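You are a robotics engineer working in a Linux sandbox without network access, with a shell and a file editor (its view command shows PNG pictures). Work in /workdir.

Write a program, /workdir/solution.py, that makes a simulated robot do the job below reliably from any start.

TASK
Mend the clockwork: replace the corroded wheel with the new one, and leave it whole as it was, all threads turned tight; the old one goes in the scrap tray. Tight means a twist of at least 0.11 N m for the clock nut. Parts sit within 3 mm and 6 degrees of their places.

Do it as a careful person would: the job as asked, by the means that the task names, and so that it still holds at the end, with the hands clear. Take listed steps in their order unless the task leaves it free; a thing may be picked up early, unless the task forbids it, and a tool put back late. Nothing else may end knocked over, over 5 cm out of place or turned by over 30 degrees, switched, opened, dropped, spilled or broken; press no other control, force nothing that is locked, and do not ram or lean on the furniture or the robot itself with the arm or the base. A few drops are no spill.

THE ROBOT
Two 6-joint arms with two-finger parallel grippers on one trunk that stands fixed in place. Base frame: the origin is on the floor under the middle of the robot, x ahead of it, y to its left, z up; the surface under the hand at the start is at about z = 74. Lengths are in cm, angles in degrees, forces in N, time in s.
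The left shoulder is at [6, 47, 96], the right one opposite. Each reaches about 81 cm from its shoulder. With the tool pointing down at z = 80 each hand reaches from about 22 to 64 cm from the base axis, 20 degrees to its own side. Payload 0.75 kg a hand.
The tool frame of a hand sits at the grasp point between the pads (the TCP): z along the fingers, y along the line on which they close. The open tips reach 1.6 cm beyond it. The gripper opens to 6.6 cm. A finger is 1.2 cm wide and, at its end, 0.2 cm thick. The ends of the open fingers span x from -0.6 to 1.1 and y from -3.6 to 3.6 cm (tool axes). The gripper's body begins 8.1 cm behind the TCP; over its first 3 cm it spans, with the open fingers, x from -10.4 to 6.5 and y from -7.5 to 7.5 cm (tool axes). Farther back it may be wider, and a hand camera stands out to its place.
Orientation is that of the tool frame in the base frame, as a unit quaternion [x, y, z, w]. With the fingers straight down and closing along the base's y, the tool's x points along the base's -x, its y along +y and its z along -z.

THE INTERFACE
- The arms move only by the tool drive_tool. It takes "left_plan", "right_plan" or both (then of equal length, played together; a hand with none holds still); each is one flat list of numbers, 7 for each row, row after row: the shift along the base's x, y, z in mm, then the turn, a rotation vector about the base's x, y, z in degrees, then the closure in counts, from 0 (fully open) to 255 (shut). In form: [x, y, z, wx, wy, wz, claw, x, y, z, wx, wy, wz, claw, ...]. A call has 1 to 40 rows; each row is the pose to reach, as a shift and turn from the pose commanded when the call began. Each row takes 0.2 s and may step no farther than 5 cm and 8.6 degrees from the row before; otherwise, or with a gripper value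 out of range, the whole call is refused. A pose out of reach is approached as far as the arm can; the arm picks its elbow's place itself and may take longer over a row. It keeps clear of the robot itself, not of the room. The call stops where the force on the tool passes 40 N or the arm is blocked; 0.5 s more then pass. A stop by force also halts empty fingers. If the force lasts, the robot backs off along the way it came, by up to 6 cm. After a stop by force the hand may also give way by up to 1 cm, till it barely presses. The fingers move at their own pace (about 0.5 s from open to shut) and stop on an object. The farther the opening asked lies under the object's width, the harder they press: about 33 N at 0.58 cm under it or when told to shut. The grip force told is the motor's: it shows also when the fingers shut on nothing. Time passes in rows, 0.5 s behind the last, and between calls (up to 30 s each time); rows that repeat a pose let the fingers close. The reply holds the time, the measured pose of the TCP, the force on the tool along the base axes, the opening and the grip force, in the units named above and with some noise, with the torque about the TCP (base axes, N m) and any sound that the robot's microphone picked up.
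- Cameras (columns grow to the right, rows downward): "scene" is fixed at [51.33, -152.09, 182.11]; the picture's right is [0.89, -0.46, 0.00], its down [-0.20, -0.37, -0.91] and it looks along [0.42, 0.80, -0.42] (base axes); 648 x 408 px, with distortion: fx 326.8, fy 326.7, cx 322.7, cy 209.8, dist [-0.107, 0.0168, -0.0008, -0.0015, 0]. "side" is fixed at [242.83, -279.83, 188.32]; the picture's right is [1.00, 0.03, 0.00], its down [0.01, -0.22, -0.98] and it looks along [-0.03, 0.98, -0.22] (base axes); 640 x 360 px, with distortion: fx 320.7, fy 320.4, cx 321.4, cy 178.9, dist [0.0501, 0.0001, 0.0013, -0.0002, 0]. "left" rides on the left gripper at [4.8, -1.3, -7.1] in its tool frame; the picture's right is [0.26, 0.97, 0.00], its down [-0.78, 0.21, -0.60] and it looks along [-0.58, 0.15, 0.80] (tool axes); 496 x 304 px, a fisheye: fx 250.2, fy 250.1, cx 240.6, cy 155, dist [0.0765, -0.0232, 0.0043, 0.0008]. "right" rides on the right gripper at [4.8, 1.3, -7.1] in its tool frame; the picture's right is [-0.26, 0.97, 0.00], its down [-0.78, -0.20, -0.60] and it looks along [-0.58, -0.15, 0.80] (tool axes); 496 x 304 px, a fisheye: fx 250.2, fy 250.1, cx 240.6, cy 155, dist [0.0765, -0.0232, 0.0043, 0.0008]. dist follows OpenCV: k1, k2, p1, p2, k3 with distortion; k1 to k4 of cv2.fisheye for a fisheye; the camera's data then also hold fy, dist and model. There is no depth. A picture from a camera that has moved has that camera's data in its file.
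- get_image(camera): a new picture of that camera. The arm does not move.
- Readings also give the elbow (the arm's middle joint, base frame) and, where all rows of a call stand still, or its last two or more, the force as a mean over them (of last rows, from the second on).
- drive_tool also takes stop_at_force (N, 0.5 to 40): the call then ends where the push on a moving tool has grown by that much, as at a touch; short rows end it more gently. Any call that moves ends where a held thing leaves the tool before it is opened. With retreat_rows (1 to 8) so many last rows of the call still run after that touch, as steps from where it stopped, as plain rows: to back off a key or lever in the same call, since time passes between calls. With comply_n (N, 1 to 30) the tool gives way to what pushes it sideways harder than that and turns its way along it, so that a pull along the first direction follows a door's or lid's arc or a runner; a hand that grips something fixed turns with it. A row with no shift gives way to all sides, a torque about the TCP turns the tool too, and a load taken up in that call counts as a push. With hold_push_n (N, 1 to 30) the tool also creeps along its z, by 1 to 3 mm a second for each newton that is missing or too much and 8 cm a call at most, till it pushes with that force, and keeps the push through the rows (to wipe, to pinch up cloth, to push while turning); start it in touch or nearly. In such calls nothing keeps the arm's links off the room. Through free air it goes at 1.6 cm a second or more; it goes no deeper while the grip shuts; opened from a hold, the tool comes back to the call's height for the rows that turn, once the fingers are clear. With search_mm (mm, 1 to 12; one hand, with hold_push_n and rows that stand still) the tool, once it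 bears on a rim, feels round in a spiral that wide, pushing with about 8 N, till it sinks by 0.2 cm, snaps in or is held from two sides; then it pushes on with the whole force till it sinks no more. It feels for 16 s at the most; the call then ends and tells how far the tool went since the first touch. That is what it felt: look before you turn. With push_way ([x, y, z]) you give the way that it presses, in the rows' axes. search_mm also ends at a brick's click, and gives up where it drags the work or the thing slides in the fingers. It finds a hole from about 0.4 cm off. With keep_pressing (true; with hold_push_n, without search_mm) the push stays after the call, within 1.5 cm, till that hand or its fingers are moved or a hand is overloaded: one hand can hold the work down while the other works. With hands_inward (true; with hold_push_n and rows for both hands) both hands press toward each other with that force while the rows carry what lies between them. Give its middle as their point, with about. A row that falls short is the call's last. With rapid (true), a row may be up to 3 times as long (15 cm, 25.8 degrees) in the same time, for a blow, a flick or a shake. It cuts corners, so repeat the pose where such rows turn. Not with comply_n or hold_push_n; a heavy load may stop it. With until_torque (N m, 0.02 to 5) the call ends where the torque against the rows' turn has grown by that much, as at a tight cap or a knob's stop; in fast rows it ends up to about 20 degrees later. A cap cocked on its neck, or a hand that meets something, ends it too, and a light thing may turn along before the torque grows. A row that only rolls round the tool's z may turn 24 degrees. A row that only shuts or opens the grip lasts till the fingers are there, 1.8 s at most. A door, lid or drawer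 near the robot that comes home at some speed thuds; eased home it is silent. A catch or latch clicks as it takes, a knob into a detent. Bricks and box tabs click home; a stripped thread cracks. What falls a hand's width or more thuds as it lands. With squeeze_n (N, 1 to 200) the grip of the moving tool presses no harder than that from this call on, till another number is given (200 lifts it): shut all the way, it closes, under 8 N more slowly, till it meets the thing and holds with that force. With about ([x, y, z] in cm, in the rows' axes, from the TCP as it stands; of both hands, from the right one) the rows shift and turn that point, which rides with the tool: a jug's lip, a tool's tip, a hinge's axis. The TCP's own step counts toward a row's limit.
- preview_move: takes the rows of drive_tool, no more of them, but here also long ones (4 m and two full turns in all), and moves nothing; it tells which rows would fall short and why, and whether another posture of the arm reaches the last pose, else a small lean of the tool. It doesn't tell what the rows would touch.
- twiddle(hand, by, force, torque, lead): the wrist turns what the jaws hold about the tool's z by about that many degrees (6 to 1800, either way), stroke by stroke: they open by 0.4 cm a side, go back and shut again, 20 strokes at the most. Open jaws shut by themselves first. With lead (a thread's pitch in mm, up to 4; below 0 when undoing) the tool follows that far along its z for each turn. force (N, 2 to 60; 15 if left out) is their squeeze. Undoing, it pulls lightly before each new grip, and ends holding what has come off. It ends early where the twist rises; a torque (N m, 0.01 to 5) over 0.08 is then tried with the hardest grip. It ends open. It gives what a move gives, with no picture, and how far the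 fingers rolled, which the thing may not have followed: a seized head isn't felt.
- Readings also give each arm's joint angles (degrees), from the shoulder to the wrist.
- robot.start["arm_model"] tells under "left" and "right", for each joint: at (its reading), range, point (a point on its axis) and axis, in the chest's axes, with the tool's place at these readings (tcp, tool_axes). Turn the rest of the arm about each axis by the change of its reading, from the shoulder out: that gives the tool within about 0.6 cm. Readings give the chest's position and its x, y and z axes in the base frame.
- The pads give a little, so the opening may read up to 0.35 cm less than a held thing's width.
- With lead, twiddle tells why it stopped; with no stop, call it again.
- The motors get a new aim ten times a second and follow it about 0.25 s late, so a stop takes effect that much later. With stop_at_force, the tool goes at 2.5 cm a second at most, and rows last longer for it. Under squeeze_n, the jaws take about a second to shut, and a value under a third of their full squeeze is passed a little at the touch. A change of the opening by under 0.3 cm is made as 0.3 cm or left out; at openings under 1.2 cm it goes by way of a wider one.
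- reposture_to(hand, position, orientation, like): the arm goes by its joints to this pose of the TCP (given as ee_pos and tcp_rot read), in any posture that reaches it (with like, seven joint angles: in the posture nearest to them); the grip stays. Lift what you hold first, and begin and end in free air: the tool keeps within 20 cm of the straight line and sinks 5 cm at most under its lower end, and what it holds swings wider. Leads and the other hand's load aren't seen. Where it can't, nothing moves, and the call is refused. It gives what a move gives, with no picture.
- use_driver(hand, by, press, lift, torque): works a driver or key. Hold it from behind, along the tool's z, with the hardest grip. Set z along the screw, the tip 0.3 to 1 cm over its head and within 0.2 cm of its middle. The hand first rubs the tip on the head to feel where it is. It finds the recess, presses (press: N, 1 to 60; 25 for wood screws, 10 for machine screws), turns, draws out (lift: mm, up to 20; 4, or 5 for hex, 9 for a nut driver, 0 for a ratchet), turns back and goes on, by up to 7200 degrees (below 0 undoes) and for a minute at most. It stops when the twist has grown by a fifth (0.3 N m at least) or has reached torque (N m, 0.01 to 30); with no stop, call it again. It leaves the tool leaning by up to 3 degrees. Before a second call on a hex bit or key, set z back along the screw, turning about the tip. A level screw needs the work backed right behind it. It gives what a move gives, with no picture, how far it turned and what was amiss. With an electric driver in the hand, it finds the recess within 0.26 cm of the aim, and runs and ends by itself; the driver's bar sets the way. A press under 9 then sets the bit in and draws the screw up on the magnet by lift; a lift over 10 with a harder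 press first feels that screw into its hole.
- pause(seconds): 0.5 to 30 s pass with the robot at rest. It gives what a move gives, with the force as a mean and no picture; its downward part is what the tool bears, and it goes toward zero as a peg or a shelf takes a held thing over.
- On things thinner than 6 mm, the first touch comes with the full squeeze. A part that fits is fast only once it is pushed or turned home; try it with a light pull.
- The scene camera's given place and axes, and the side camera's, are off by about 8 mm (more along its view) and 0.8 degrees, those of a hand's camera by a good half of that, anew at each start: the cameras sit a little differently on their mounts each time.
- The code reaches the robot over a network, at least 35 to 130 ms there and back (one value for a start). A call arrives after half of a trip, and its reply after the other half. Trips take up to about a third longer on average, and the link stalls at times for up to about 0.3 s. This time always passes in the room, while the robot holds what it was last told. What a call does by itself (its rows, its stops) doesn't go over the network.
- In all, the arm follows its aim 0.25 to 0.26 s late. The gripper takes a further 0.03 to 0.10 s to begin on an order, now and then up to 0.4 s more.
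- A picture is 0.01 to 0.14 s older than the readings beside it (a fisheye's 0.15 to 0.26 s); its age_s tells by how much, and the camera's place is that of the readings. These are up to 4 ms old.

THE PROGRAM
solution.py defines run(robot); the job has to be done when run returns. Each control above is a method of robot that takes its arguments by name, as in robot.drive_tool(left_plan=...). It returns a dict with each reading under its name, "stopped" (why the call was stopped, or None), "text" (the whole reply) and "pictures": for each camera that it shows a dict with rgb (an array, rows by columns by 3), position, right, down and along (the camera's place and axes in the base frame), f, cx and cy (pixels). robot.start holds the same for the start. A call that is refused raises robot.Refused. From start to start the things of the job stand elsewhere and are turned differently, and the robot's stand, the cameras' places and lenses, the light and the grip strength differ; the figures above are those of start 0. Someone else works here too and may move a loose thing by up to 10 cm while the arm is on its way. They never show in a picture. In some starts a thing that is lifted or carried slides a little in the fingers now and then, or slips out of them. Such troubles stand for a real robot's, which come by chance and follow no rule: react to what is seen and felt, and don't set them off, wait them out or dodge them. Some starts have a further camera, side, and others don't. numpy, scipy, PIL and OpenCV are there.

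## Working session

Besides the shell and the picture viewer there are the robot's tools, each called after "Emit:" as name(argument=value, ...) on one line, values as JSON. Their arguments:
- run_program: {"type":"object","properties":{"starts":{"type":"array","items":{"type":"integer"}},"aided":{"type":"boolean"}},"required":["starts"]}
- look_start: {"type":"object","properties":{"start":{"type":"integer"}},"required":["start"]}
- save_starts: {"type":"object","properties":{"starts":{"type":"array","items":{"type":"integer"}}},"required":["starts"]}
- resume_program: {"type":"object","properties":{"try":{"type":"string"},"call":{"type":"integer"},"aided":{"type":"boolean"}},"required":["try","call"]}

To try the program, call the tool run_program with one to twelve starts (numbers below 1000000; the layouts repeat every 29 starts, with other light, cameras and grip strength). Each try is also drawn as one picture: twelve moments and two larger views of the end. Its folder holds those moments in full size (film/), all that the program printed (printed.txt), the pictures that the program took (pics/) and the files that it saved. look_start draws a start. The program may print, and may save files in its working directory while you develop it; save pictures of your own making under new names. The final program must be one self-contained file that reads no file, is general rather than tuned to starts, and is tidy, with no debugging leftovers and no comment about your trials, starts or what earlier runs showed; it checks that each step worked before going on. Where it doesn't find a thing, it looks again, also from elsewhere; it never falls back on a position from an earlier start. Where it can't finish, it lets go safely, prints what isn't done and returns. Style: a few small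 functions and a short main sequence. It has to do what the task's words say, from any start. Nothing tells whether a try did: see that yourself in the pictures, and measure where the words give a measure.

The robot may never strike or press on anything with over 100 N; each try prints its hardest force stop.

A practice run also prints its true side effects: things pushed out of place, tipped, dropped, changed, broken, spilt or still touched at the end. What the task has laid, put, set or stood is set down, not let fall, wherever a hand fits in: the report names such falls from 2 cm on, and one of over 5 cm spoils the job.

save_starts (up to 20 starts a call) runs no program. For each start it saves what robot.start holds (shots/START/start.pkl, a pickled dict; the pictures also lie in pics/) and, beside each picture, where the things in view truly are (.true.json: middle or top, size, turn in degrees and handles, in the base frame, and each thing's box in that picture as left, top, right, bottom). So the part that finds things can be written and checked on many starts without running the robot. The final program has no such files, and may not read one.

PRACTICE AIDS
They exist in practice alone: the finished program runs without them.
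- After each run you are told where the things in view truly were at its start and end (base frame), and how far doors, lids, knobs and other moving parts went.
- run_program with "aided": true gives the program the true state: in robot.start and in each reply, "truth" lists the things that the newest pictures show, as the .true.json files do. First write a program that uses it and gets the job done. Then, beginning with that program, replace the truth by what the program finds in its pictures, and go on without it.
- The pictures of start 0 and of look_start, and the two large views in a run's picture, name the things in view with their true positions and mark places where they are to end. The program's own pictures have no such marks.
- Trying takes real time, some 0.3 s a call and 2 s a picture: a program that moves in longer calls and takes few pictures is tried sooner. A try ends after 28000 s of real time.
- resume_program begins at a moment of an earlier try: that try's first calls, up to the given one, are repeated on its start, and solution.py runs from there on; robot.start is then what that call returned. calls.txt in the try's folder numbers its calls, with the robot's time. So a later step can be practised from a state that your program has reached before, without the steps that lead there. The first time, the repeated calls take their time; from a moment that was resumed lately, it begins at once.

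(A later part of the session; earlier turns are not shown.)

View /workdir/v/m1.png

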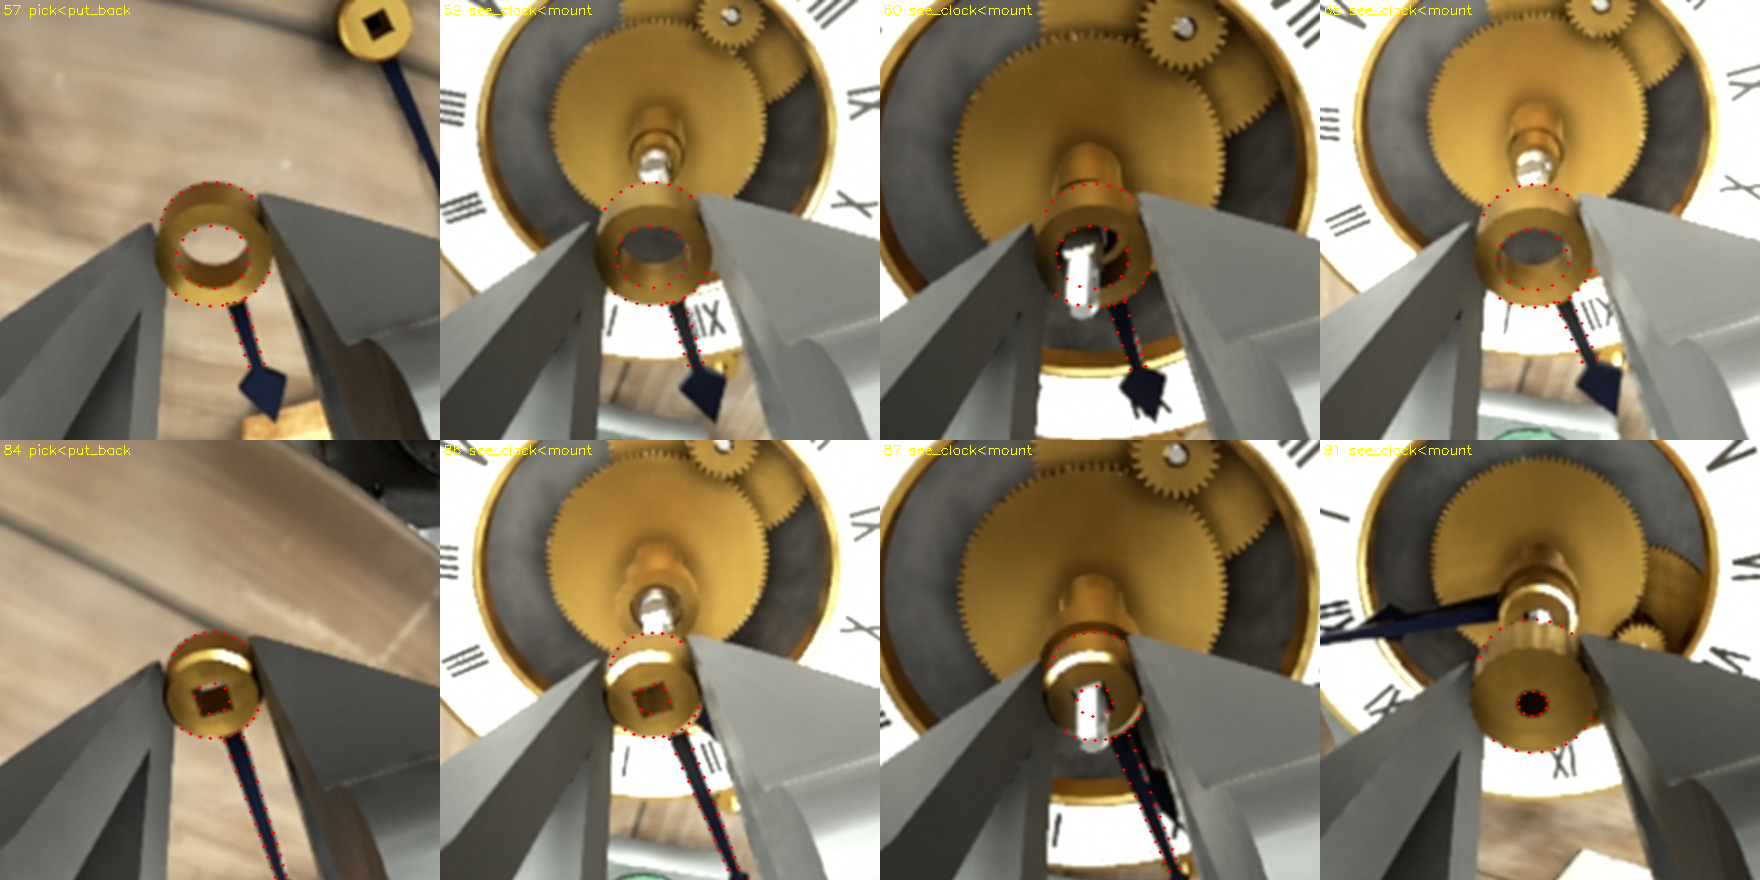

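```bash
cd /workdir && ls && wc -l src/*.py && cat src/a_geometry.py src/b_shapes.py src/c_vision.py
```

```text
__pycache__
an1.py
an2.py
an3.py
arm.py
ba1.pkl
ba1.py
ba2.py
ba3.pkl
ba3.py
ba4.py
ba5.py
build.sh
dev.py
dv.py
e1.py
ed.py
full.py
g1.py
g2.py
g3.py
g4.py
job.py
lay.py
lg.sh
lib0.py
mont.py
old
p1.py
p2.py
pics
runs
shots
sm.py
solution.py
src
st1.py
start0
state.pkl
state_dial.pkl
state_dialgrip.pkl
state_dialheld.pkl
state_hands.pkl
state_hour.pkl
state_hw.pkl
state_loose.pkl
state_loose2.pkl
state_minu.pkl
state_nut.pkl
state_oldheld.pkl
state_overold.pkl
summ.py
t1.py
t2.py
t3.py
t4.py
t5.py
t6.py
t7.py
t8.py
t9.py
tab.py
tr.py
v
vis.py
ym.py
zm.py
   76 src/a_geometry.py
  105 src/b_shapes.py
  112 src/c_vision.py
  268 src/d_arm.py
   93 src/e_table.py
  173 src/f_bench.py
  282 src/g_work.py
 1109 total
"""Mends the clockwork: strips the clock's front, swaps the corroded wheel and builds it all up again.

Poses are 4 x 4 matrices in cm and degrees. The clock's frame lies on the table under its middle, with x
toward twelve o'clock; a part's frame lies at its foot, with x toward twelve as well.
"""
from dataclasses import dataclass

import cv2
import numpy as np
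from numpy.linalg import inv, norm
from scipy.ndimage import binary_opening, distance_transform_edt, gaussian_filter1d, map_coordinates
from scipy.optimize import least_squares
from scipy.spatial.transform import Rotation

TABLE = 74.0        # height of the table
CARRY = 95.0        # height of the TCP at which any part clears the clock
TIPS = 1.6          # how far the fingertips reach beyond the TCP
TIGHT = 0.13        # the twist at which the nut is left, N m


class Trouble(Exception):
    """A step did not work."""


class Lost(Trouble):
    """A part has left the fingers."""


# ---------------------------------------------------------------- geometry

def frame(rotation, position):
    pose = np.eye(4)
    pose[:3, :3], pose[:3, 3] = rotation, position
    return pose


def shift(x=0.0, y=0.0, z=0.0):
    return frame(np.eye(3), (x, y, z))


def turn(x=0.0, y=0.0, z=0.0):
    return frame(cv2.Rodrigues(np.radians([x, y, z]))[0], 0)


def apply(pose, points):
    return np.asarray(points, float) @ pose[:3, :3].T + pose[:3, 3]


def twist(start, end):
    """The shift and the rotation vector, in base axes, that lead from one pose to another."""
    rotation = Rotation.from_matrix(end[:3, :3] @ start[:3, :3].T)
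    return np.r_[end[:3, 3] - start[:3, 3], rotation.as_rotvec(degrees=True)]


def bearing(vector):
    return np.degrees(np.arctan2(vector[1], vector[0]))


def heading(pose):
    return bearing(pose[:, 0])


def wrap(angle):
    return (angle + 180) % 360 - 180


def polar(radius, angle, z=0.0):
    return np.array([radius * np.cos(np.radians(angle)), radius * np.sin(np.radians(angle)), z])


def flat(position, yaw=0.0):
    """A pose that stands level on the table."""
    return shift(position[0], position[1], TABLE) @ turn(z=yaw)


DOWN = turn(y=180)  # the tool pointing down, its camera looking ahead along x
# ---------------------------------------------------------------- what things look like
# An outline has one row for each piece of edge: its middle, its run, the colour that is stronger on its
# left, and how much lower it shows when its outer side faces the camera (nan: it does not show then).

LIGHT, WHITE, COOL = np.ones(3) / 3, np.array([0, 0, 1.0]), np.array([-1.0, 0, 1])
BRASS, GREEN = np.array([0, 1, -1.15]), np.array([-1.0, 1, 0])


def chain(corners, colour, drop=0.0):
    corners = np.asarray(corners, float)
    runs = np.diff(corners, axis=0)
    return np.c_[corners[:-1] + runs / 2, runs, np.tile([*colour, drop], (len(runs), 1))]


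def line(start, end, colour, count, drop=0.0):
    return chain(np.linspace(start, end, count + 1), colour, drop)


def ring(radius, z, colour, count, drop=0.0, centre=(0, 0, 0), arc=(0, 360)):
    radius /= np.cos(np.radians(arc[1] - arc[0]) / count / 2)
    return chain([polar(radius, angle, z) + centre for angle in np.linspace(*arc, count + 1)], colour, drop)


def box(x, y, z, colour, count, drop=0.0):
    corners = [(x, -y, z), (x, y, z), (-x, y, z), (-x, -y, z), (x, -y, z)]
    return np.vstack([line(a, b, colour, count, drop) for a, b in zip(corners, corners[1:])])


def moved(outline, pose):
    return np.c_[apply(pose, outline[:, :3]), outline[:, 3:6] @ pose[:3, :3].T, outline[:, 6:]]


def bar(start, end, z, count, angle=0.0):
    """Both sides of a dark bar along a radius; start and end are (radius, half width)."""
    (r0, w0), (r1, w1) = start, end
    sides = line((r0, -w0, z), (r1, -w1, z), -LIGHT, count), line((r1, w1, z), (r0, w0, z), -LIGHT, count)
    return moved(np.vstack(sides), turn(z=angle))


def dial_marks():
    """The flanks of the numerals and the three eyes: what tells how the dial is turned."""
    marks = []
    for hour, numeral in enumerate('XII I II III IIII V VI VII VIII IX X XI'.split()):
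        half = sum(0.14 if letter == 'I' else 0.35 for letter in numeral) - 0.06
        flanks = bar((5.6, half), (6.9, half), 0.9, 3, -30 * hour)
        marks.append(flanks[np.repeat([numeral[-1] == 'I', numeral[0] == 'I'], 3)])
    for angle in (0, 125, 235):
        marks.append(ring(0.74, 0.75, BRASS, 10, 0.75, polar(8.6, angle), (angle - 100, angle + 100)))
    return np.vstack(marks)


def finger_edges(width, side):
    """The edges of the two fingers, in the tool's frame; the near finger hides its own when nearly shut."""
    edges = []
    for sign in (1, -1):
        tip = np.array([-0.324, sign * (width / 2 + 0.004), TIPS])
        back = tip + (0.983, sign * 0.183, 0)
        front = np.array([-2.19, sign * 0.604, -6])
        flank = np.array([0.78, sign * 1.78, -4])
        runs = [(back + flank, back + 0.03 * flank, 24)]
        if sign == side or width > 3.2:
            runs += [(tip + 0.03 * front, tip + front, 30), (tip + (0.7, 0, 0), tip + (0.19, 0, 0), 8)]
        edges += [line(*(a, b)[::sign], -LIGHT, count) for a, b, count in runs]
    return np.vstack(edges)


def finger_hull(width, sign):
    slices = ((1.6, -0.35, 0.66, 0, 0.2), (-3, -2, 1.6, 0.46, 2.25), (-4.6, -2.6, 2.4, 0.6, 3), (-6.3, -2, 2.6, 0.7, 3.4))
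    return [(x, sign * (width / 2 + y), z) for z, x0, x1, y0, y1 in slices for x in (x0, x1) for y in (y0, y1)]


@dataclass(eq=False)
class Part:
    name: str
    outline: np.ndarray
    radius: float
    height: float
    seat: tuple = None          # its foot on the clock
    entry: float = 0.0          # how far over the seat it meets its post
    tips: float = 0.0           # how far over its foot the fingertips hold it
    width: float = 0.0          # its width in the grip
    marks: np.ndarray = None    # the outline that tells how it is turned
    blade: float = 0.0          # the length of a clock hand


def small_wheel(name, colour):
    outline = np.vstack([ring(3.08, 0.3, colour, 40, 0.3), ring(0.24, 1.7, -LIGHT, 10)])
    return Part(name, outline, 3.1, 1.7, (-2.97, 2.97, 6.8), 1.9, 0.75, 1.5)


NEW_WHEEL, OLD_WHEEL = small_wheel('new wheel', BRASS), small_wheel('corroded wheel', GREEN)
HOUR_WHEEL = Part('hour wheel', np.vstack([ring(3.3, 0.4, BRASS, 40, 0.4), ring(0.42, 3.6, -LIGHT, 10)]),
                  3.3, 3.6, (0, 0, 7.5), 6.1, 1.9, 1.45)
DIAL = Part('dial ring', np.vstack([ring(7.75, 0.9, WHITE, 90), ring(5.1, 0.9, -WHITE, 60)]),
            9.3, 0.9, (0, 0, 8.8), 1.3, 0.05, 3.0, dial_marks())
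HOUR_HAND = Part('hour hand', np.vstack([ring(1.03, 1, BRASS, 28, 0.95), ring(0.63, 1, -LIGHT, 14)]),
                 1.05, 1, (0, 0, 10.2), 3.4, 0.35, 2.0, bar((1.4, 0.175), (3.6, 0.175), 0.17, 6), 5.8)
MINUTE_HAND = Part('minute hand', np.vstack([ring(0.845, 1, BRASS, 28, 1), box(0.28, 0.28, 1, -LIGHT, 2)]),
                   0.85, 1, (0, 0, 11.3), 2.3, 0.35, 1.66,
                   np.vstack([bar((1.3, 0.2), (6.3, 0.14), 0.17, 12), bar((6.7, 0.28), (7.3, 0.07), 0.17, 3)]), 7.5)
NUT = Part('clock nut', np.vstack([ring(1.05, 1.5, BRASS, 28, 1.2), ring(0.25, 1.5, -LIGHT, 10)]),
           1.05, 1.5, (0, 0, 12.8), 0.8, 0.45, 2.05)
TRAY = Part('scrap tray', box(6.5, 5.5, 2.4, COOL, 6, 2.4), 8.5, 2.4)
PLATE = np.vstack([box(9.62, 9.62, 6.48, COOL, 30)]
                  + [ring(0.375, 6.65, LIGHT, 10, centre=polar(11.77, angle)) for angle in range(45, 360, 90)])
# ---------------------------------------------------------------- seeing

class View:
    """A picture from a hand's camera, with the place it was taken from."""

    def __init__(self, picture, tool, mount):
        self.lens, self.tool, self.eye = picture, tool, tool @ mount
        self.rgb = picture['rgb'].astype(np.float32)
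        self.hidden = np.pad(np.zeros(np.subtract(self.rgb.shape[:2], 6), np.uint8), 3, constant_values=1)

    def pixels(self, points):
        x, y, z = np.moveaxis(apply(inv(self.eye), points), -1, 0)
        radius = np.hypot(x, y) + 1e-9
        angle = np.minimum(np.arctan2(radius, z), 1.4)
        scale = angle * np.polyval([*self.lens['dist'][::-1], 1], angle * angle) / radius
        u, v = self.lens['cx'] + self.lens['f'] * scale * x, self.lens['cy'] + self.lens['fy'] * scale * y
        return np.nan_to_num(np.stack([u, v], -1), nan=-99.0)

    def hide(self, points):
        """Leave out what lies behind the hull of these points."""
        hull = cv2.convexHull(self.pixels(points).round().astype(np.int32))
        cv2.fillConvexPoly(self.hidden, hull, 1)
        cv2.polylines(self.hidden, [hull], True, 1, 4)

    def shows(self, pixels):
        u, v = np.moveaxis(np.clip(pixels.round().astype(int), 0, np.subtract(self.hidden.shape[::-1], 1)), -1, 0)
        return self.hidden[v, u] == 0

    def colours(self, pixels):
        return cv2.remap(self.rgb, pixels.astype(np.float32), None, cv2.INTER_LINEAR, borderMode=cv2.BORDER_REPLICATE)

    def trace(self, outline, pose, shifts=0.0):
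        """Where an outline's points show from here, and their runs in the picture."""
        placed = moved(outline, pose)
        points, runs = placed[:, :3] + shifts, placed[:, 3:6]
        facing = (np.cross(runs, pose[:3, 2]) * (self.eye[:3, 3] - points)).sum(-1) > 0
        points = points - np.where(facing, outline[:, 9], 0)[..., None] * pose[:3, 2]
        pixels = self.pixels(points)
        return points, pixels, (self.pixels(points + 0.1 * runs) - pixels) * 10

    def edges(self, pixels, runs, colour, reach):
        """For each piece of outline its normal, the distance to the best edge, and whether there is one."""
        normals = runs[:, ::-1] * (-1, 1) / (norm(runs, axis=1, keepdims=True) + 1e-9)
        steps = np.arange(-reach - 2, reach + 2.1, 0.5)
        across = pixels[:, None] + steps[:, None] * normals[:, None]
        profile = np.mean([self.colours(across + part * runs[:, None]) for part in np.linspace(-0.4, 0.4, 5)], 0)
        slope = -2 * gaussian_filter1d((profile * colour[:, None]).sum(-1), 1.4, order=1)
        before, middle, after = slope[:, :-2], slope[:, 1:-1], slope[:, 2:]
        steps = steps[1:-1]
        peaks = (middle >= before) & (middle > after) & (middle > 2.5) & (abs(steps) <= reach)
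        best = np.arange(len(pixels)), (peaks * middle * np.exp(-0.5 * (steps / reach) ** 2)).argmax(1)
        fine = 0.25 * (before - after)[best] / np.minimum((before - 2 * middle + after)[best], -1e-6)
        return normals, steps[best[1]] + fine, peaks[best]


def search(view, outline, pose, span, step, yaws=(0,), allowed=None):
    """The best place for an outline within span of a pose, and how well it matches there (1: fully)."""
    grid = np.arange(-span, span + step / 2, step)
    shifts = np.stack(np.meshgrid(grid, grid, 0.0), -1).reshape(-1, 1, 3)
    if allowed:
        shifts = shifts[allowed(pose[:3, 3] + shifts[:, 0])]
    best, best_score = pose, 0.0
    for yaw in yaws if len(shifts) else ():
        _, pixels, runs = view.trace(outline, pose @ turn(z=yaw), shifts)
        gap = runs[..., ::-1] * (-step, step) / norm(outline[:, 3:6], axis=1, keepdims=True)
        left, right = view.colours(pixels - gap), view.colours(pixels + gap)
        contrast = ((left - right) * outline[:, 6:9]).sum(-1) / ((left + right).mean(-1) / 2 + 20)
        shown = view.shows(pixels - gap) & view.shows(pixels + gap)
        scores = (np.clip(contrast / 0.15, -1, 1) * shown).sum(1) / np.maximum(shown.sum(1), 0.6 * len(outline))
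        if scores.max() > best_score:
            best, best_score = shift(*shifts[scores.argmax(), 0]) @ pose @ turn(z=yaw), scores.max()
    return best, best_score


def fit(sights, pose, about, doubt, reaches=(8, 5, 3, 2, 2)):
    """Move a pose till its outlines lie on edges; gives it with the share of the outline that does.

    sights are pairs of a view and an outline. doubt tells how far the pose may be off, in cm along and
    degrees round the axes of the frame `about`.
    """
    def posed(change):
        return about @ shift(*change[:3]) @ turn(*change[3:]) @ inv(about) @ pose

    change, stiffness = np.zeros(6), 1 / np.asarray(doubt, float)
    for reach in reaches:
        rows, shown = [], 0
        for view, outline in sights:
            points, pixels, runs = view.trace(outline, posed(change))
            normals, offsets, found = view.edges(pixels, runs, outline[:, 6:9], reach)
            local = apply(inv(posed(change)), points)
            slopes = [((view.pixels(apply(posed(change + d), local)) - pixels) * normals).sum(1) / 1e-3
                      for d in 1e-3 * np.eye(6)]
            rows.append(np.column_stack([*slopes, offsets])[found & view.shows(pixels)])
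            shown += max(view.shows(pixels).sum(), len(outline) / 6)
        rows, step = np.vstack(rows), np.zeros(6)
        for _ in range(6):
            weights = 1 / np.hypot(1, (rows[:, 6] - rows[:, :6] @ step) / max(0.4, reach / 5))
            system = np.vstack([rows * weights[:, None], np.c_[np.diag(stiffness), -stiffness * change]])
            step = np.linalg.lstsq(system[:, :6], system[:, 6], rcond=None)[0]
        change += step
    return posed(change), (abs(rows[:, 6] - rows[:, :6] @ step) < 1).sum() / shown


def settle(view, part, pose, about, doubt, yaws, reaches=(6, 4, 3, 2, 2)):
    """Fit a part's outline, then find its turn among yaws by its marks and fit both."""
    fitted, share = fit([(view, part.outline)], pose, about, doubt, reaches)
    if part.marks is None:
        return fitted, share
    turned, score = search(view, part.marks, fitted, 0, 0.13, yaws)
    if score < 0.4:
        return fitted, 0.0
    return fit([(view, np.vstack([part.outline, part.marks]))], turned, about, doubt, (3, 2, 2))
```

```bash
cd /workdir && cat src/d_arm.py src/e_table.py
```

```text
# ---------------------------------------------------------------- moving

JOINTS = [0, 1, 3, 4, 5, 6]                             # the real joints among the seven readings
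PLAY = np.array([0.31, 0.8, 0.38, 0.1, 0.1, 0.32])      # how far each joint trails its command, degrees
SPAN = 60.0                                             # usable distance from shoulder to wrist
WRIST = 20.0                                            # from the wrist to the TCP
ROLL = 165.0                                            # usable roll to either side
CUBE = np.mgrid[-1:1:15j, -1:1:15j, -1:1:15j].reshape(3, -1).T


class Arm:
    """One arm, with its measured joint offsets and camera mount, and the play in its joints."""

    def __init__(self, robot, name):
        self.robot, self.name, self.reply = robot, name, robot.start
        self.side = 1 if name == 'left' else -1
        model, chest = robot.start['arm_model'][name], np.array(robot.start['chest position'])
        self.rest, self.pivots, self.axes = (np.array(model[key], float)[JOINTS] for key in ('at', 'point', 'axis'))
        self.pivots += chest
        self.shoulder = self.pivots[1]
        self.tool = frame(Rotation.from_matrix(np.transpose(model['tool_axes'])).as_matrix(), model['tcp'] + chest)
        right, along = (0.256 * self.side, 0.9667, 0), (-0.577, 0.1525 * self.side, 0.8024)
        axes = Rotation.from_matrix(np.transpose([right, np.cross(along, right), along]))
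        self.mount = frame(axes.as_matrix(), (4.75, -1.3 * self.side, -7.1))
        self.offsets, self.slack = np.zeros(6), np.zeros(6)
        self.aim, self.claw = DOWN, 0           # the commanded orientation and closure
        self.load, self.held = None, None       # the part in the fingers, and its pose in the tool's frame
        self.snapped = False                    # whether a snap was heard since the last grip

    def read(self, key):
        return self.reply[f'{self.name}_{key}']

    def angles(self):
        return np.array(self.read('joint angles'), float)[JOINTS]

    def reading(self):
        return frame(Rotation.from_quat(self.read('tcp_rot')).as_matrix(), self.read('ee_pos'))

    def kinematics(self, angles, point=(0, 0, 0)):
        """The tool's pose at these angles, and how a point of the tool moves for a degree of each joint."""
        pose, pivots, axes = np.eye(4), [], []
        for pivot, axis, angle in zip(self.pivots, self.axes, angles - self.rest):
            pivots.append(apply(pose, pivot))
            axes.append(pose[:3, :3] @ axis)
            pose = pose @ shift(*pivot) @ turn(*axis * angle) @ shift(*-pivot)
        pose = pose @ self.tool
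        return pose, np.hstack([np.radians(np.cross(axes, apply(pose, point) - pivots)), axes]).T

    def solve(self, goal, angles):
        weights = np.array([1, 1, 1, 0.2, 0.2, 0.2])
        for _ in range(30):
            pose, slopes = self.kinematics(angles)
            system = np.vstack([slopes * weights[:, None], 0.003 * np.eye(6)])
            step = np.linalg.lstsq(system, np.r_[twist(pose, goal) * weights, np.zeros(6)], rcond=None)[0]
            angles = angles + step / max(1, abs(step).max() / 15)
            if abs(step).max() < 0.005:
                break
        return angles

    def corrected(self, angles, reading, offsets):
        return self.kinematics(angles + offsets)[0] @ inv(self.kinematics(angles)[0]) @ reading

    def pose(self):
        return self.corrected(self.angles(), self.reading(), self.offsets)

    def outward(self, position):
        """The direction from the shoulder to a place."""
        return bearing(np.subtract(position[:2], self.shoulder[:2]))

    def lean(self, positions):
        """How far an upright tool has to lean to reach these places."""
        far = norm(positions[..., :2] - self.shoulder[:2], axis=-1)[..., None]
        high = positions[..., 2:] - self.shoulder[2]
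        leans = np.radians(np.arange(0, 45, 0.25))
        beyond = np.hypot(far - WRIST * np.sin(leans), high + WRIST * np.cos(leans)) > SPAN
        return 0.25 * beyond.sum(-1)

    def grasp(self, part, pitch=0.0):
        """The tool's pose in a part's frame."""
        tips = shift(z=part.tips)
        if part is DIAL:    # by its ring, next to six o'clock, the middle of the pads in line with its weight
            tips = turn(z=7.5 * self.side) @ shift(x=-6.42) @ turn(z=-90 * self.side) @ shift(x=0.3) @ tips
        return tips @ turn(y=-pitch) @ shift(z=TIPS) @ DOWN

    def reaches(self, goal):
        return norm(apply(goal, (0, 0, -WRIST)) - self.shoulder) <= SPAN

    def pitch(self, part, pose):
        """How far the tool has to lean forward to lift a part from this pose."""
        return next((k for k in range(45) if self.reaches(shift(z=2) @ pose @ self.grasp(part, k))), 45)

    def reachable(self, goal, point=(0, 0, 0)):
        """The goal, leaning about a point of the tool as far as the arm's length asks."""
        pivot = apply(goal, point)
        axis = polar(0.25, self.outward(pivot) - 90)
        for _ in range(160):
            if self.reaches(goal):
                break
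            goal = shift(*pivot) @ turn(*axis) @ shift(*-pivot) @ goal
        return goal

    def drive(self, rows, **options):
        """Play rows of shift (cm) and turn; tells whether they ran to their end."""
        before = self.angles()
        plan = [float(value) for row in rows for value in (*10 * np.array(row[:3]), *row[3:], self.claw)]
        self.reply = self.robot.drive_tool(**{f'{self.name}_plan': plan}, **options)
        self.aim = turn(*rows[-1][3:]) @ self.aim
        self.snapped |= 'heard: snap' in self.reply['text']
        if self.reply['stopped'] or norm(twist(self.aim, self.reading())[3:]) > 5:
            self.aim = self.reading()
        went = self.angles() - before
        self.slack = np.where(abs(went) > 0.25, np.sign(went) * PLAY, self.slack)
        if self.load and self.read('gripper_width') < self.load.width - 0.6:
            part, self.load = self.load, None
            raise Lost(f'the {part.name} slipped out of the fingers')
        return not self.reply['stopped']

    def move(self, goal):
        """Go straight to a pose, leading each joint by its play."""
        start = self.solve(self.reading(), self.angles())
        true = start + self.offsets
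        seed = true + np.eye(6)[5] * -wrap(heading(goal) - heading(self.pose()))
        end = self.solve(self.kinematics(true)[0] @ inv(self.pose()) @ goal, seed) - self.offsets
        end[5] = np.clip(wrap(end[5]), -ROLL, ROLL)
        way = np.where(abs(end - start) > (0.05, 0.1, 0.1, 0.2, 0.1, 0.15), end - start, 0)
        lead = np.where(way != 0, np.sign(way) * PLAY, self.slack)
        first, last = self.kinematics(start)[0], self.kinematics(start + way)[0]
        far, turned = norm(twist(first, last).reshape(2, 3), axis=1)
        count = int(max(far / 3.5, np.hypot(way[0] - way[5], abs(way[1:5]).max()) / 6.5, turned / 6.5)) + 1
        path = [self.kinematics(start + self.slack)[0]]
        for part in np.linspace(0, 1, count + 1):
            bow = (first + part * (last - first) - self.kinematics(start + part * way)[0])[:3, 3]
            path.append(shift(*bow) @ self.kinematics(start + lead + part * way)[0])
        path.append(path[-1])
        for begin in range(0, count + 2, 24):
            if not self.drive([twist(path[begin], pose) for pose in path[begin + 1:begin + 25]]):
                return False
        went = self.solve(self.reading(), self.angles()) - start
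        self.slack = np.where(abs(went) > 0.08, np.sign(went) * PLAY, np.clip(lead + way - went, -PLAY, PLAY))
        return True

    def nudge(self, error, point, rolling):
        """One small step: the shift that, through the joints' play, best takes out the error at a point."""
        before = self.angles()
        joints = inv(self.kinematics(before + self.slack)[1])[:, :3]
        slopes = self.kinematics(before + self.offsets, point)[1]
        weights, best = np.array([1, 1, 0.4, 0.02, 0.02, 0.01]), error[:3]
        for spread in (1, 0.25, 0.06):
            shifts = best + spread * CUBE
            leads = self.slack + shifts @ joints.T
            ways = leads - np.clip(leads, -PLAY, PLAY)
            if rolling:
                ways[:, 5] = ways[:, 0] - error[5]
            costs = (((ways @ slopes.T - error) * weights) ** 2).sum(1) + 0.002 * ((shifts - error[:3]) ** 2).sum(1)
            best, lead, way = (values[costs.argmin()] for values in (shifts, leads, ways))
        roll = way[5] + np.sign(way[5]) * PLAY[5] - lead[5] if rolling and abs(way[5]) > 0.08 else 0
        lead[5] += roll
        self.drive([np.r_[best, roll * self.aim[:3, 2]]])
        went = self.angles() - before
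        self.slack = np.where(abs(went) > 0.05, np.sign(went) * PLAY, np.clip(lead, -PLAY, PLAY))

    def error(self, goal, point=(0, 0, 0)):
        return twist(self.pose() @ shift(*point), goal @ shift(*point))

    def servo(self, goal, near=0.1, level=0.25, point=(0, 0, 0), turned=None):
        """Close in on a pose till a point of the tool is near it and level with it, and turned like it."""
        goal = self.reachable(goal, point)
        for attempt in range(15):
            error = self.error(goal, point)
            error[2] *= abs(error[2]) > level
            askew = norm(error[3:]) > (1.8 if attempt < 5 else 4)
            if norm(error[:2]) < near and not error[2] and abs(error[5]) < (turned or 9) and not askew:
                return
            if askew and attempt < 8 or norm(error[:3]) > 1.5:
                self.move(goal)
            else:
                self.nudge(error, point, bool(turned))

    def slide(self, goal, point=(0, 0, 0), force=7.0, free=9.0):
        """Go straight up or down to a goal, unless held back with this force; gives the way that is left.

        The tool steers for the goal over the first `free` cm, and from there on lets the work guide it.
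        """
        way = self.error(goal, point)[2]
        sense = np.sign(way)
        for count in range(int(abs(way) / 0.1) + 8):
            error = self.error(goal, point)
            if sense * error[2] < 0.06 or count and -sense * self.read('ft_force')[2] > force:
                break
            step = np.array([0, 0, sense * min(0.25, abs(error[2])), 0, 0, 0])
            if abs(way - error[2]) < free:
                self.nudge(step + error * (1, 1, 0, 0, 0, 1), point, True)
            else:
                read, true = (self.kinematics(self.angles() + offsets)[1] for offsets in (0, self.offsets))
                self.drive([read @ np.linalg.solve(true, step)])
        return sense * self.error(goal, point)[2]

    def roll(self, angle, rise=0.0, rate=20, **options):
        """Turn about the tool's own axis, clockwise as seen from above."""
        count = int(abs(angle) / rate) + 1
        way = np.r_[0, 0, rise, angle * self.aim[:3, 2]]
        return self.drive([way * min(1, k / count) for k in range(1, count + 2)], **options)

    def grip(self, width, rows=3):
        self.claw = round(np.interp(width, (0, 1, 1.9, 3.5, 5, 6.6), (255, 220, 180, 120, 60, 0)))
        self.drive([np.zeros(6)] * rows)
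        return self.read('gripper_width')

    def picture(self):
        return self.robot.get_image(camera=self.name)['pictures'][self.name]

    def look(self):
        view = View(self.picture(), self.pose(), self.mount)
        for sign in (1, -1):
            view.hide(apply(view.tool, finger_hull(self.read('gripper_width'), sign)))
        if self.load:
            self.see_load(view)
        return view

    def grab(self, part, pose):
        """Shut the fingers on a part that is at this pose; tells whether they hold it."""
        held = inv(self.pose()) @ pose
        if abs(self.grip(0) - part.width) > 0.4:
            return False
        self.load, self.held, self.snapped = part, shift(y=-(held @ self.grasp(part))[1, 3]) @ held, False
        return True

    def ease(self):
        self.nudge(np.array([0, 0, 0.1, 0, 0, 0]), (0, 0, 0), False)

    def let_go(self):
        """Ease the push, open the fingers a little and lift them clear."""
        part, self.load = self.load, None
        self.ease()
        self.grip(max(self.read('gripper_width'), part.width if part else 0) + 1.5)
        self.move(shift(z=3) @ self.pose())

    def see_load(self, view):
        """Measure how the part sits in the fingers, then leave it out of the view."""
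        part, pose = self.load, view.tool @ self.held
        pads = view.tool @ shift(z=1)
        if part is DIAL:
            pose, share = settle(view, part, pose, pads, (0.5, 0.2, 0.4, 5, 3, 4), np.arange(-12, 12, 0.5),
                                 (16, 12, 8, 5, 3, 2))
        else:
            pose, _ = search(view, part.outline, pose, 0.72, 0.08, allowed=lambda places: abs(
                apply(inv(view.tool), places)[:, 1] - self.held[1, 3]) < 0.12)
            pose, share = settle(view, part, pose, pads, (0.4, 0.06, 0.2, 1, 3, 3), np.arange(-30, 30, 0.5))
        if share > 0.5:
            self.held = inv(view.tool) @ pose
        radii, heights = (4.85, 8.1) if part is DIAL else (0, part.radius), (0, min(part.height, 1.5))
        for angle in range(0, 360, 15):
            sector = [polar(radius, angle + step, z) for radius in radii for step in (0, 15) for z in heights]
            view.hide(apply(view.tool @ self.held, sector))

    def measure_mount(self):
        """Find how the camera sits from its view of the fingers at three openings."""
        sights = []
        for width in (1.5, 3.5, 6.6):
            edges = finger_edges(self.grip(width, 4), self.side)
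            sights.append((View(self.picture(), DOWN, self.mount), edges))
        guesses = [search(*sights[-1], shift(z=z) @ DOWN, 1.2, 0.1)[0] for z in np.arange(-1, 1.1, 0.4)]
        fits = [fit(sights, guess, DOWN @ self.mount, (1, 1, 1, 1.5, 1.5, 1.5), (10, 7, 5, 3, 2, 2))
                for guess in guesses]
        tool, share = max(fits, key=lambda result: result[1])
        if share > 0.55:
            self.mount = inv(tool) @ DOWN @ self.mount
        return share > 0.55
# ---------------------------------------------------------------- the table
# Places on the table are complex numbers here, x + iy.

CELLS = np.arange(10, 85)[:, None] + 1j * np.arange(-75, 76)
TURNS = np.exp(1j * np.radians(np.arange(0, 360, 15)))
BODY = np.array([x + 1j * y for x in (-6.5, -2, 2, 6, 10.4) for y in (-7.5, 0, 7.5)])   # the gripper from above


def spot_of(pose):
    return pose[0, 3] + 1j * pose[1, 3]


def points_at(spots, z=TABLE):
    return np.stack(np.broadcast_arrays(np.real(spots), np.imag(spots), z), -1)


def cells_in(pose, x, y):
    return (abs(apply(inv(pose), points_at(CELLS))[..., :2]) < (x, y)).all(-1)


def wood_cells(view, clock):
    """The cells that show the colour of the table round the clock."""
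    pixels = view.pixels(points_at(CELLS))
    red, green, blue = np.moveaxis(cv2.GaussianBlur(view.colours(pixels), (0, 0), 0.6), -1, 0)
    warmth, shown = (red - blue) / (red + blue + 20), view.shows(pixels)
    away = CELLS - spot_of(clock)
    sample = shown & (abs(abs(away) - 23) < 7) & (abs(away.real) < 13)
    if sample.sum() < 30:
        return np.zeros_like(shown)
    return shown & (warmth > np.median(warmth[sample]) - 0.065) & (green < 1.5 * np.median(green[sample]))


def distance_to(cells, spots):
    """How far places are from a set of cells (below zero inside it)."""
    field = distance_transform_edt(~cells) - distance_transform_edt(cells)
    spots = spots - CELLS[0, 0]
    return map_coordinates(field, [spots.real, spots.imag], order=1, mode='nearest') - 0.5


class Table:
    """Where the table is bare, and where the loose things lie or are to be put."""

    def __init__(self, clock):
        self.clock, self.places = clock, {}
        self.wood = np.zeros(CELLS.shape, bool)

    def standing(self):
        """The cells behind the clock that are neither bare nor the tray: things stand there."""
        tray = cells_in(self.places[TRAY], 8, 7) if TRAY in self.places else False
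        return binary_opening(~(self.wood | tray) & (CELLS.real > self.clock[0, 3] + 12), np.ones((3, 5)))

    def apart(self, spots, but):
        """How far places are from the clock and from the loose things other than those named."""
        gaps = [distance_to(cells_in(self.clock, 11.5, 11.5), spots)]
        for part, pose in self.places.items():
            if part not in but:
                gaps += [abs(spots - complex(*apply(pose, (x, 0, 0))[:2])) - part.radius
                         for x in np.linspace(0, part.blade, 3)]
        return np.min(gaps, 0)

    def awkwardness(self, arm, part, spots):
        """For each place and turn of a part, how badly a hand gets at it."""
        grasp = arm.grasp(part) @ DOWN
        tcp, ahead = spots[:, None] + TURNS * spot_of(grasp), TURNS * np.exp(1j * np.radians(heading(grasp)))
        tall = self.standing() | (abs(CELLS - spot_of(self.clock)) < (9 if part.tips < 0.5 else 2)) | (CELLS.real < 16)
        room = distance_to(tall, tcp[..., None] + ahead[:, None] * BODY).min(-1)
        outward = tcp - complex(*arm.shoulder[:2])
        roll = np.degrees(abs(np.angle(ahead / outward)))
        lean = arm.lean(points_at(tcp, TABLE + 3)) + arm.lean(points_at(spots, TABLE + 4))[:, None]
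        cramped = np.maximum(0, 1.5 - room) + np.maximum(0, 25 - tcp.real) + np.maximum(0, 27 - abs(outward))
        return 10 * cramped + lean * (0.3 + lean / 20 + roll / 30) + roll / 60 + 100 * (roll > 140)

    def facing(self, arm, part, pose):
        """A round part's pose, turned the way in which a hand gets at it best."""
        best = self.awkwardness(arm, part, np.array([spot_of(pose)]))[0].argmin()
        return shift(*pose[:3, 3]) @ turn(z=np.degrees(np.angle(TURNS[best])))

    def free_place(self, part, arms):
        """The best bare place for a part within the reach of these arms."""
        spots = CELLS[self.wood & (CELLS.real < self.clock[0, 3] + 14)]
        body = spots[:, None, None] + TURNS[:, None] * np.linspace(0, part.blade, 3)
        gap = np.minimum(self.apart(body, [part]), distance_to(self.standing(), body)) - part.radius
        gap = np.minimum(gap, distance_to(~self.wood, body) - min(part.radius, 4.5)).min(-1)
        spots, gap = spots[gap.max(1) > 0.5], gap[gap.max(1) > 0.5]
        if not len(spots):
            raise Trouble(f'there is no room for the {part.name}')
        cost = 6 * np.maximum(0, 2.8 - gap) + 0.1 * abs(spots - spot_of(self.clock))[:, None]
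        cost += 0.3 * np.maximum(0, spots.real - self.clock[0, 3] - 3)[:, None]
        for arm in arms:
            awkward = self.awkwardness(arm, part, spots)
            cost += awkward.min(1, keepdims=True) if part.marks is None else awkward
        where, way = np.unravel_index(cost.argmin(), cost.shape)
        return flat(points_at(spots[where]), np.degrees(np.angle(TURNS[way])))
```

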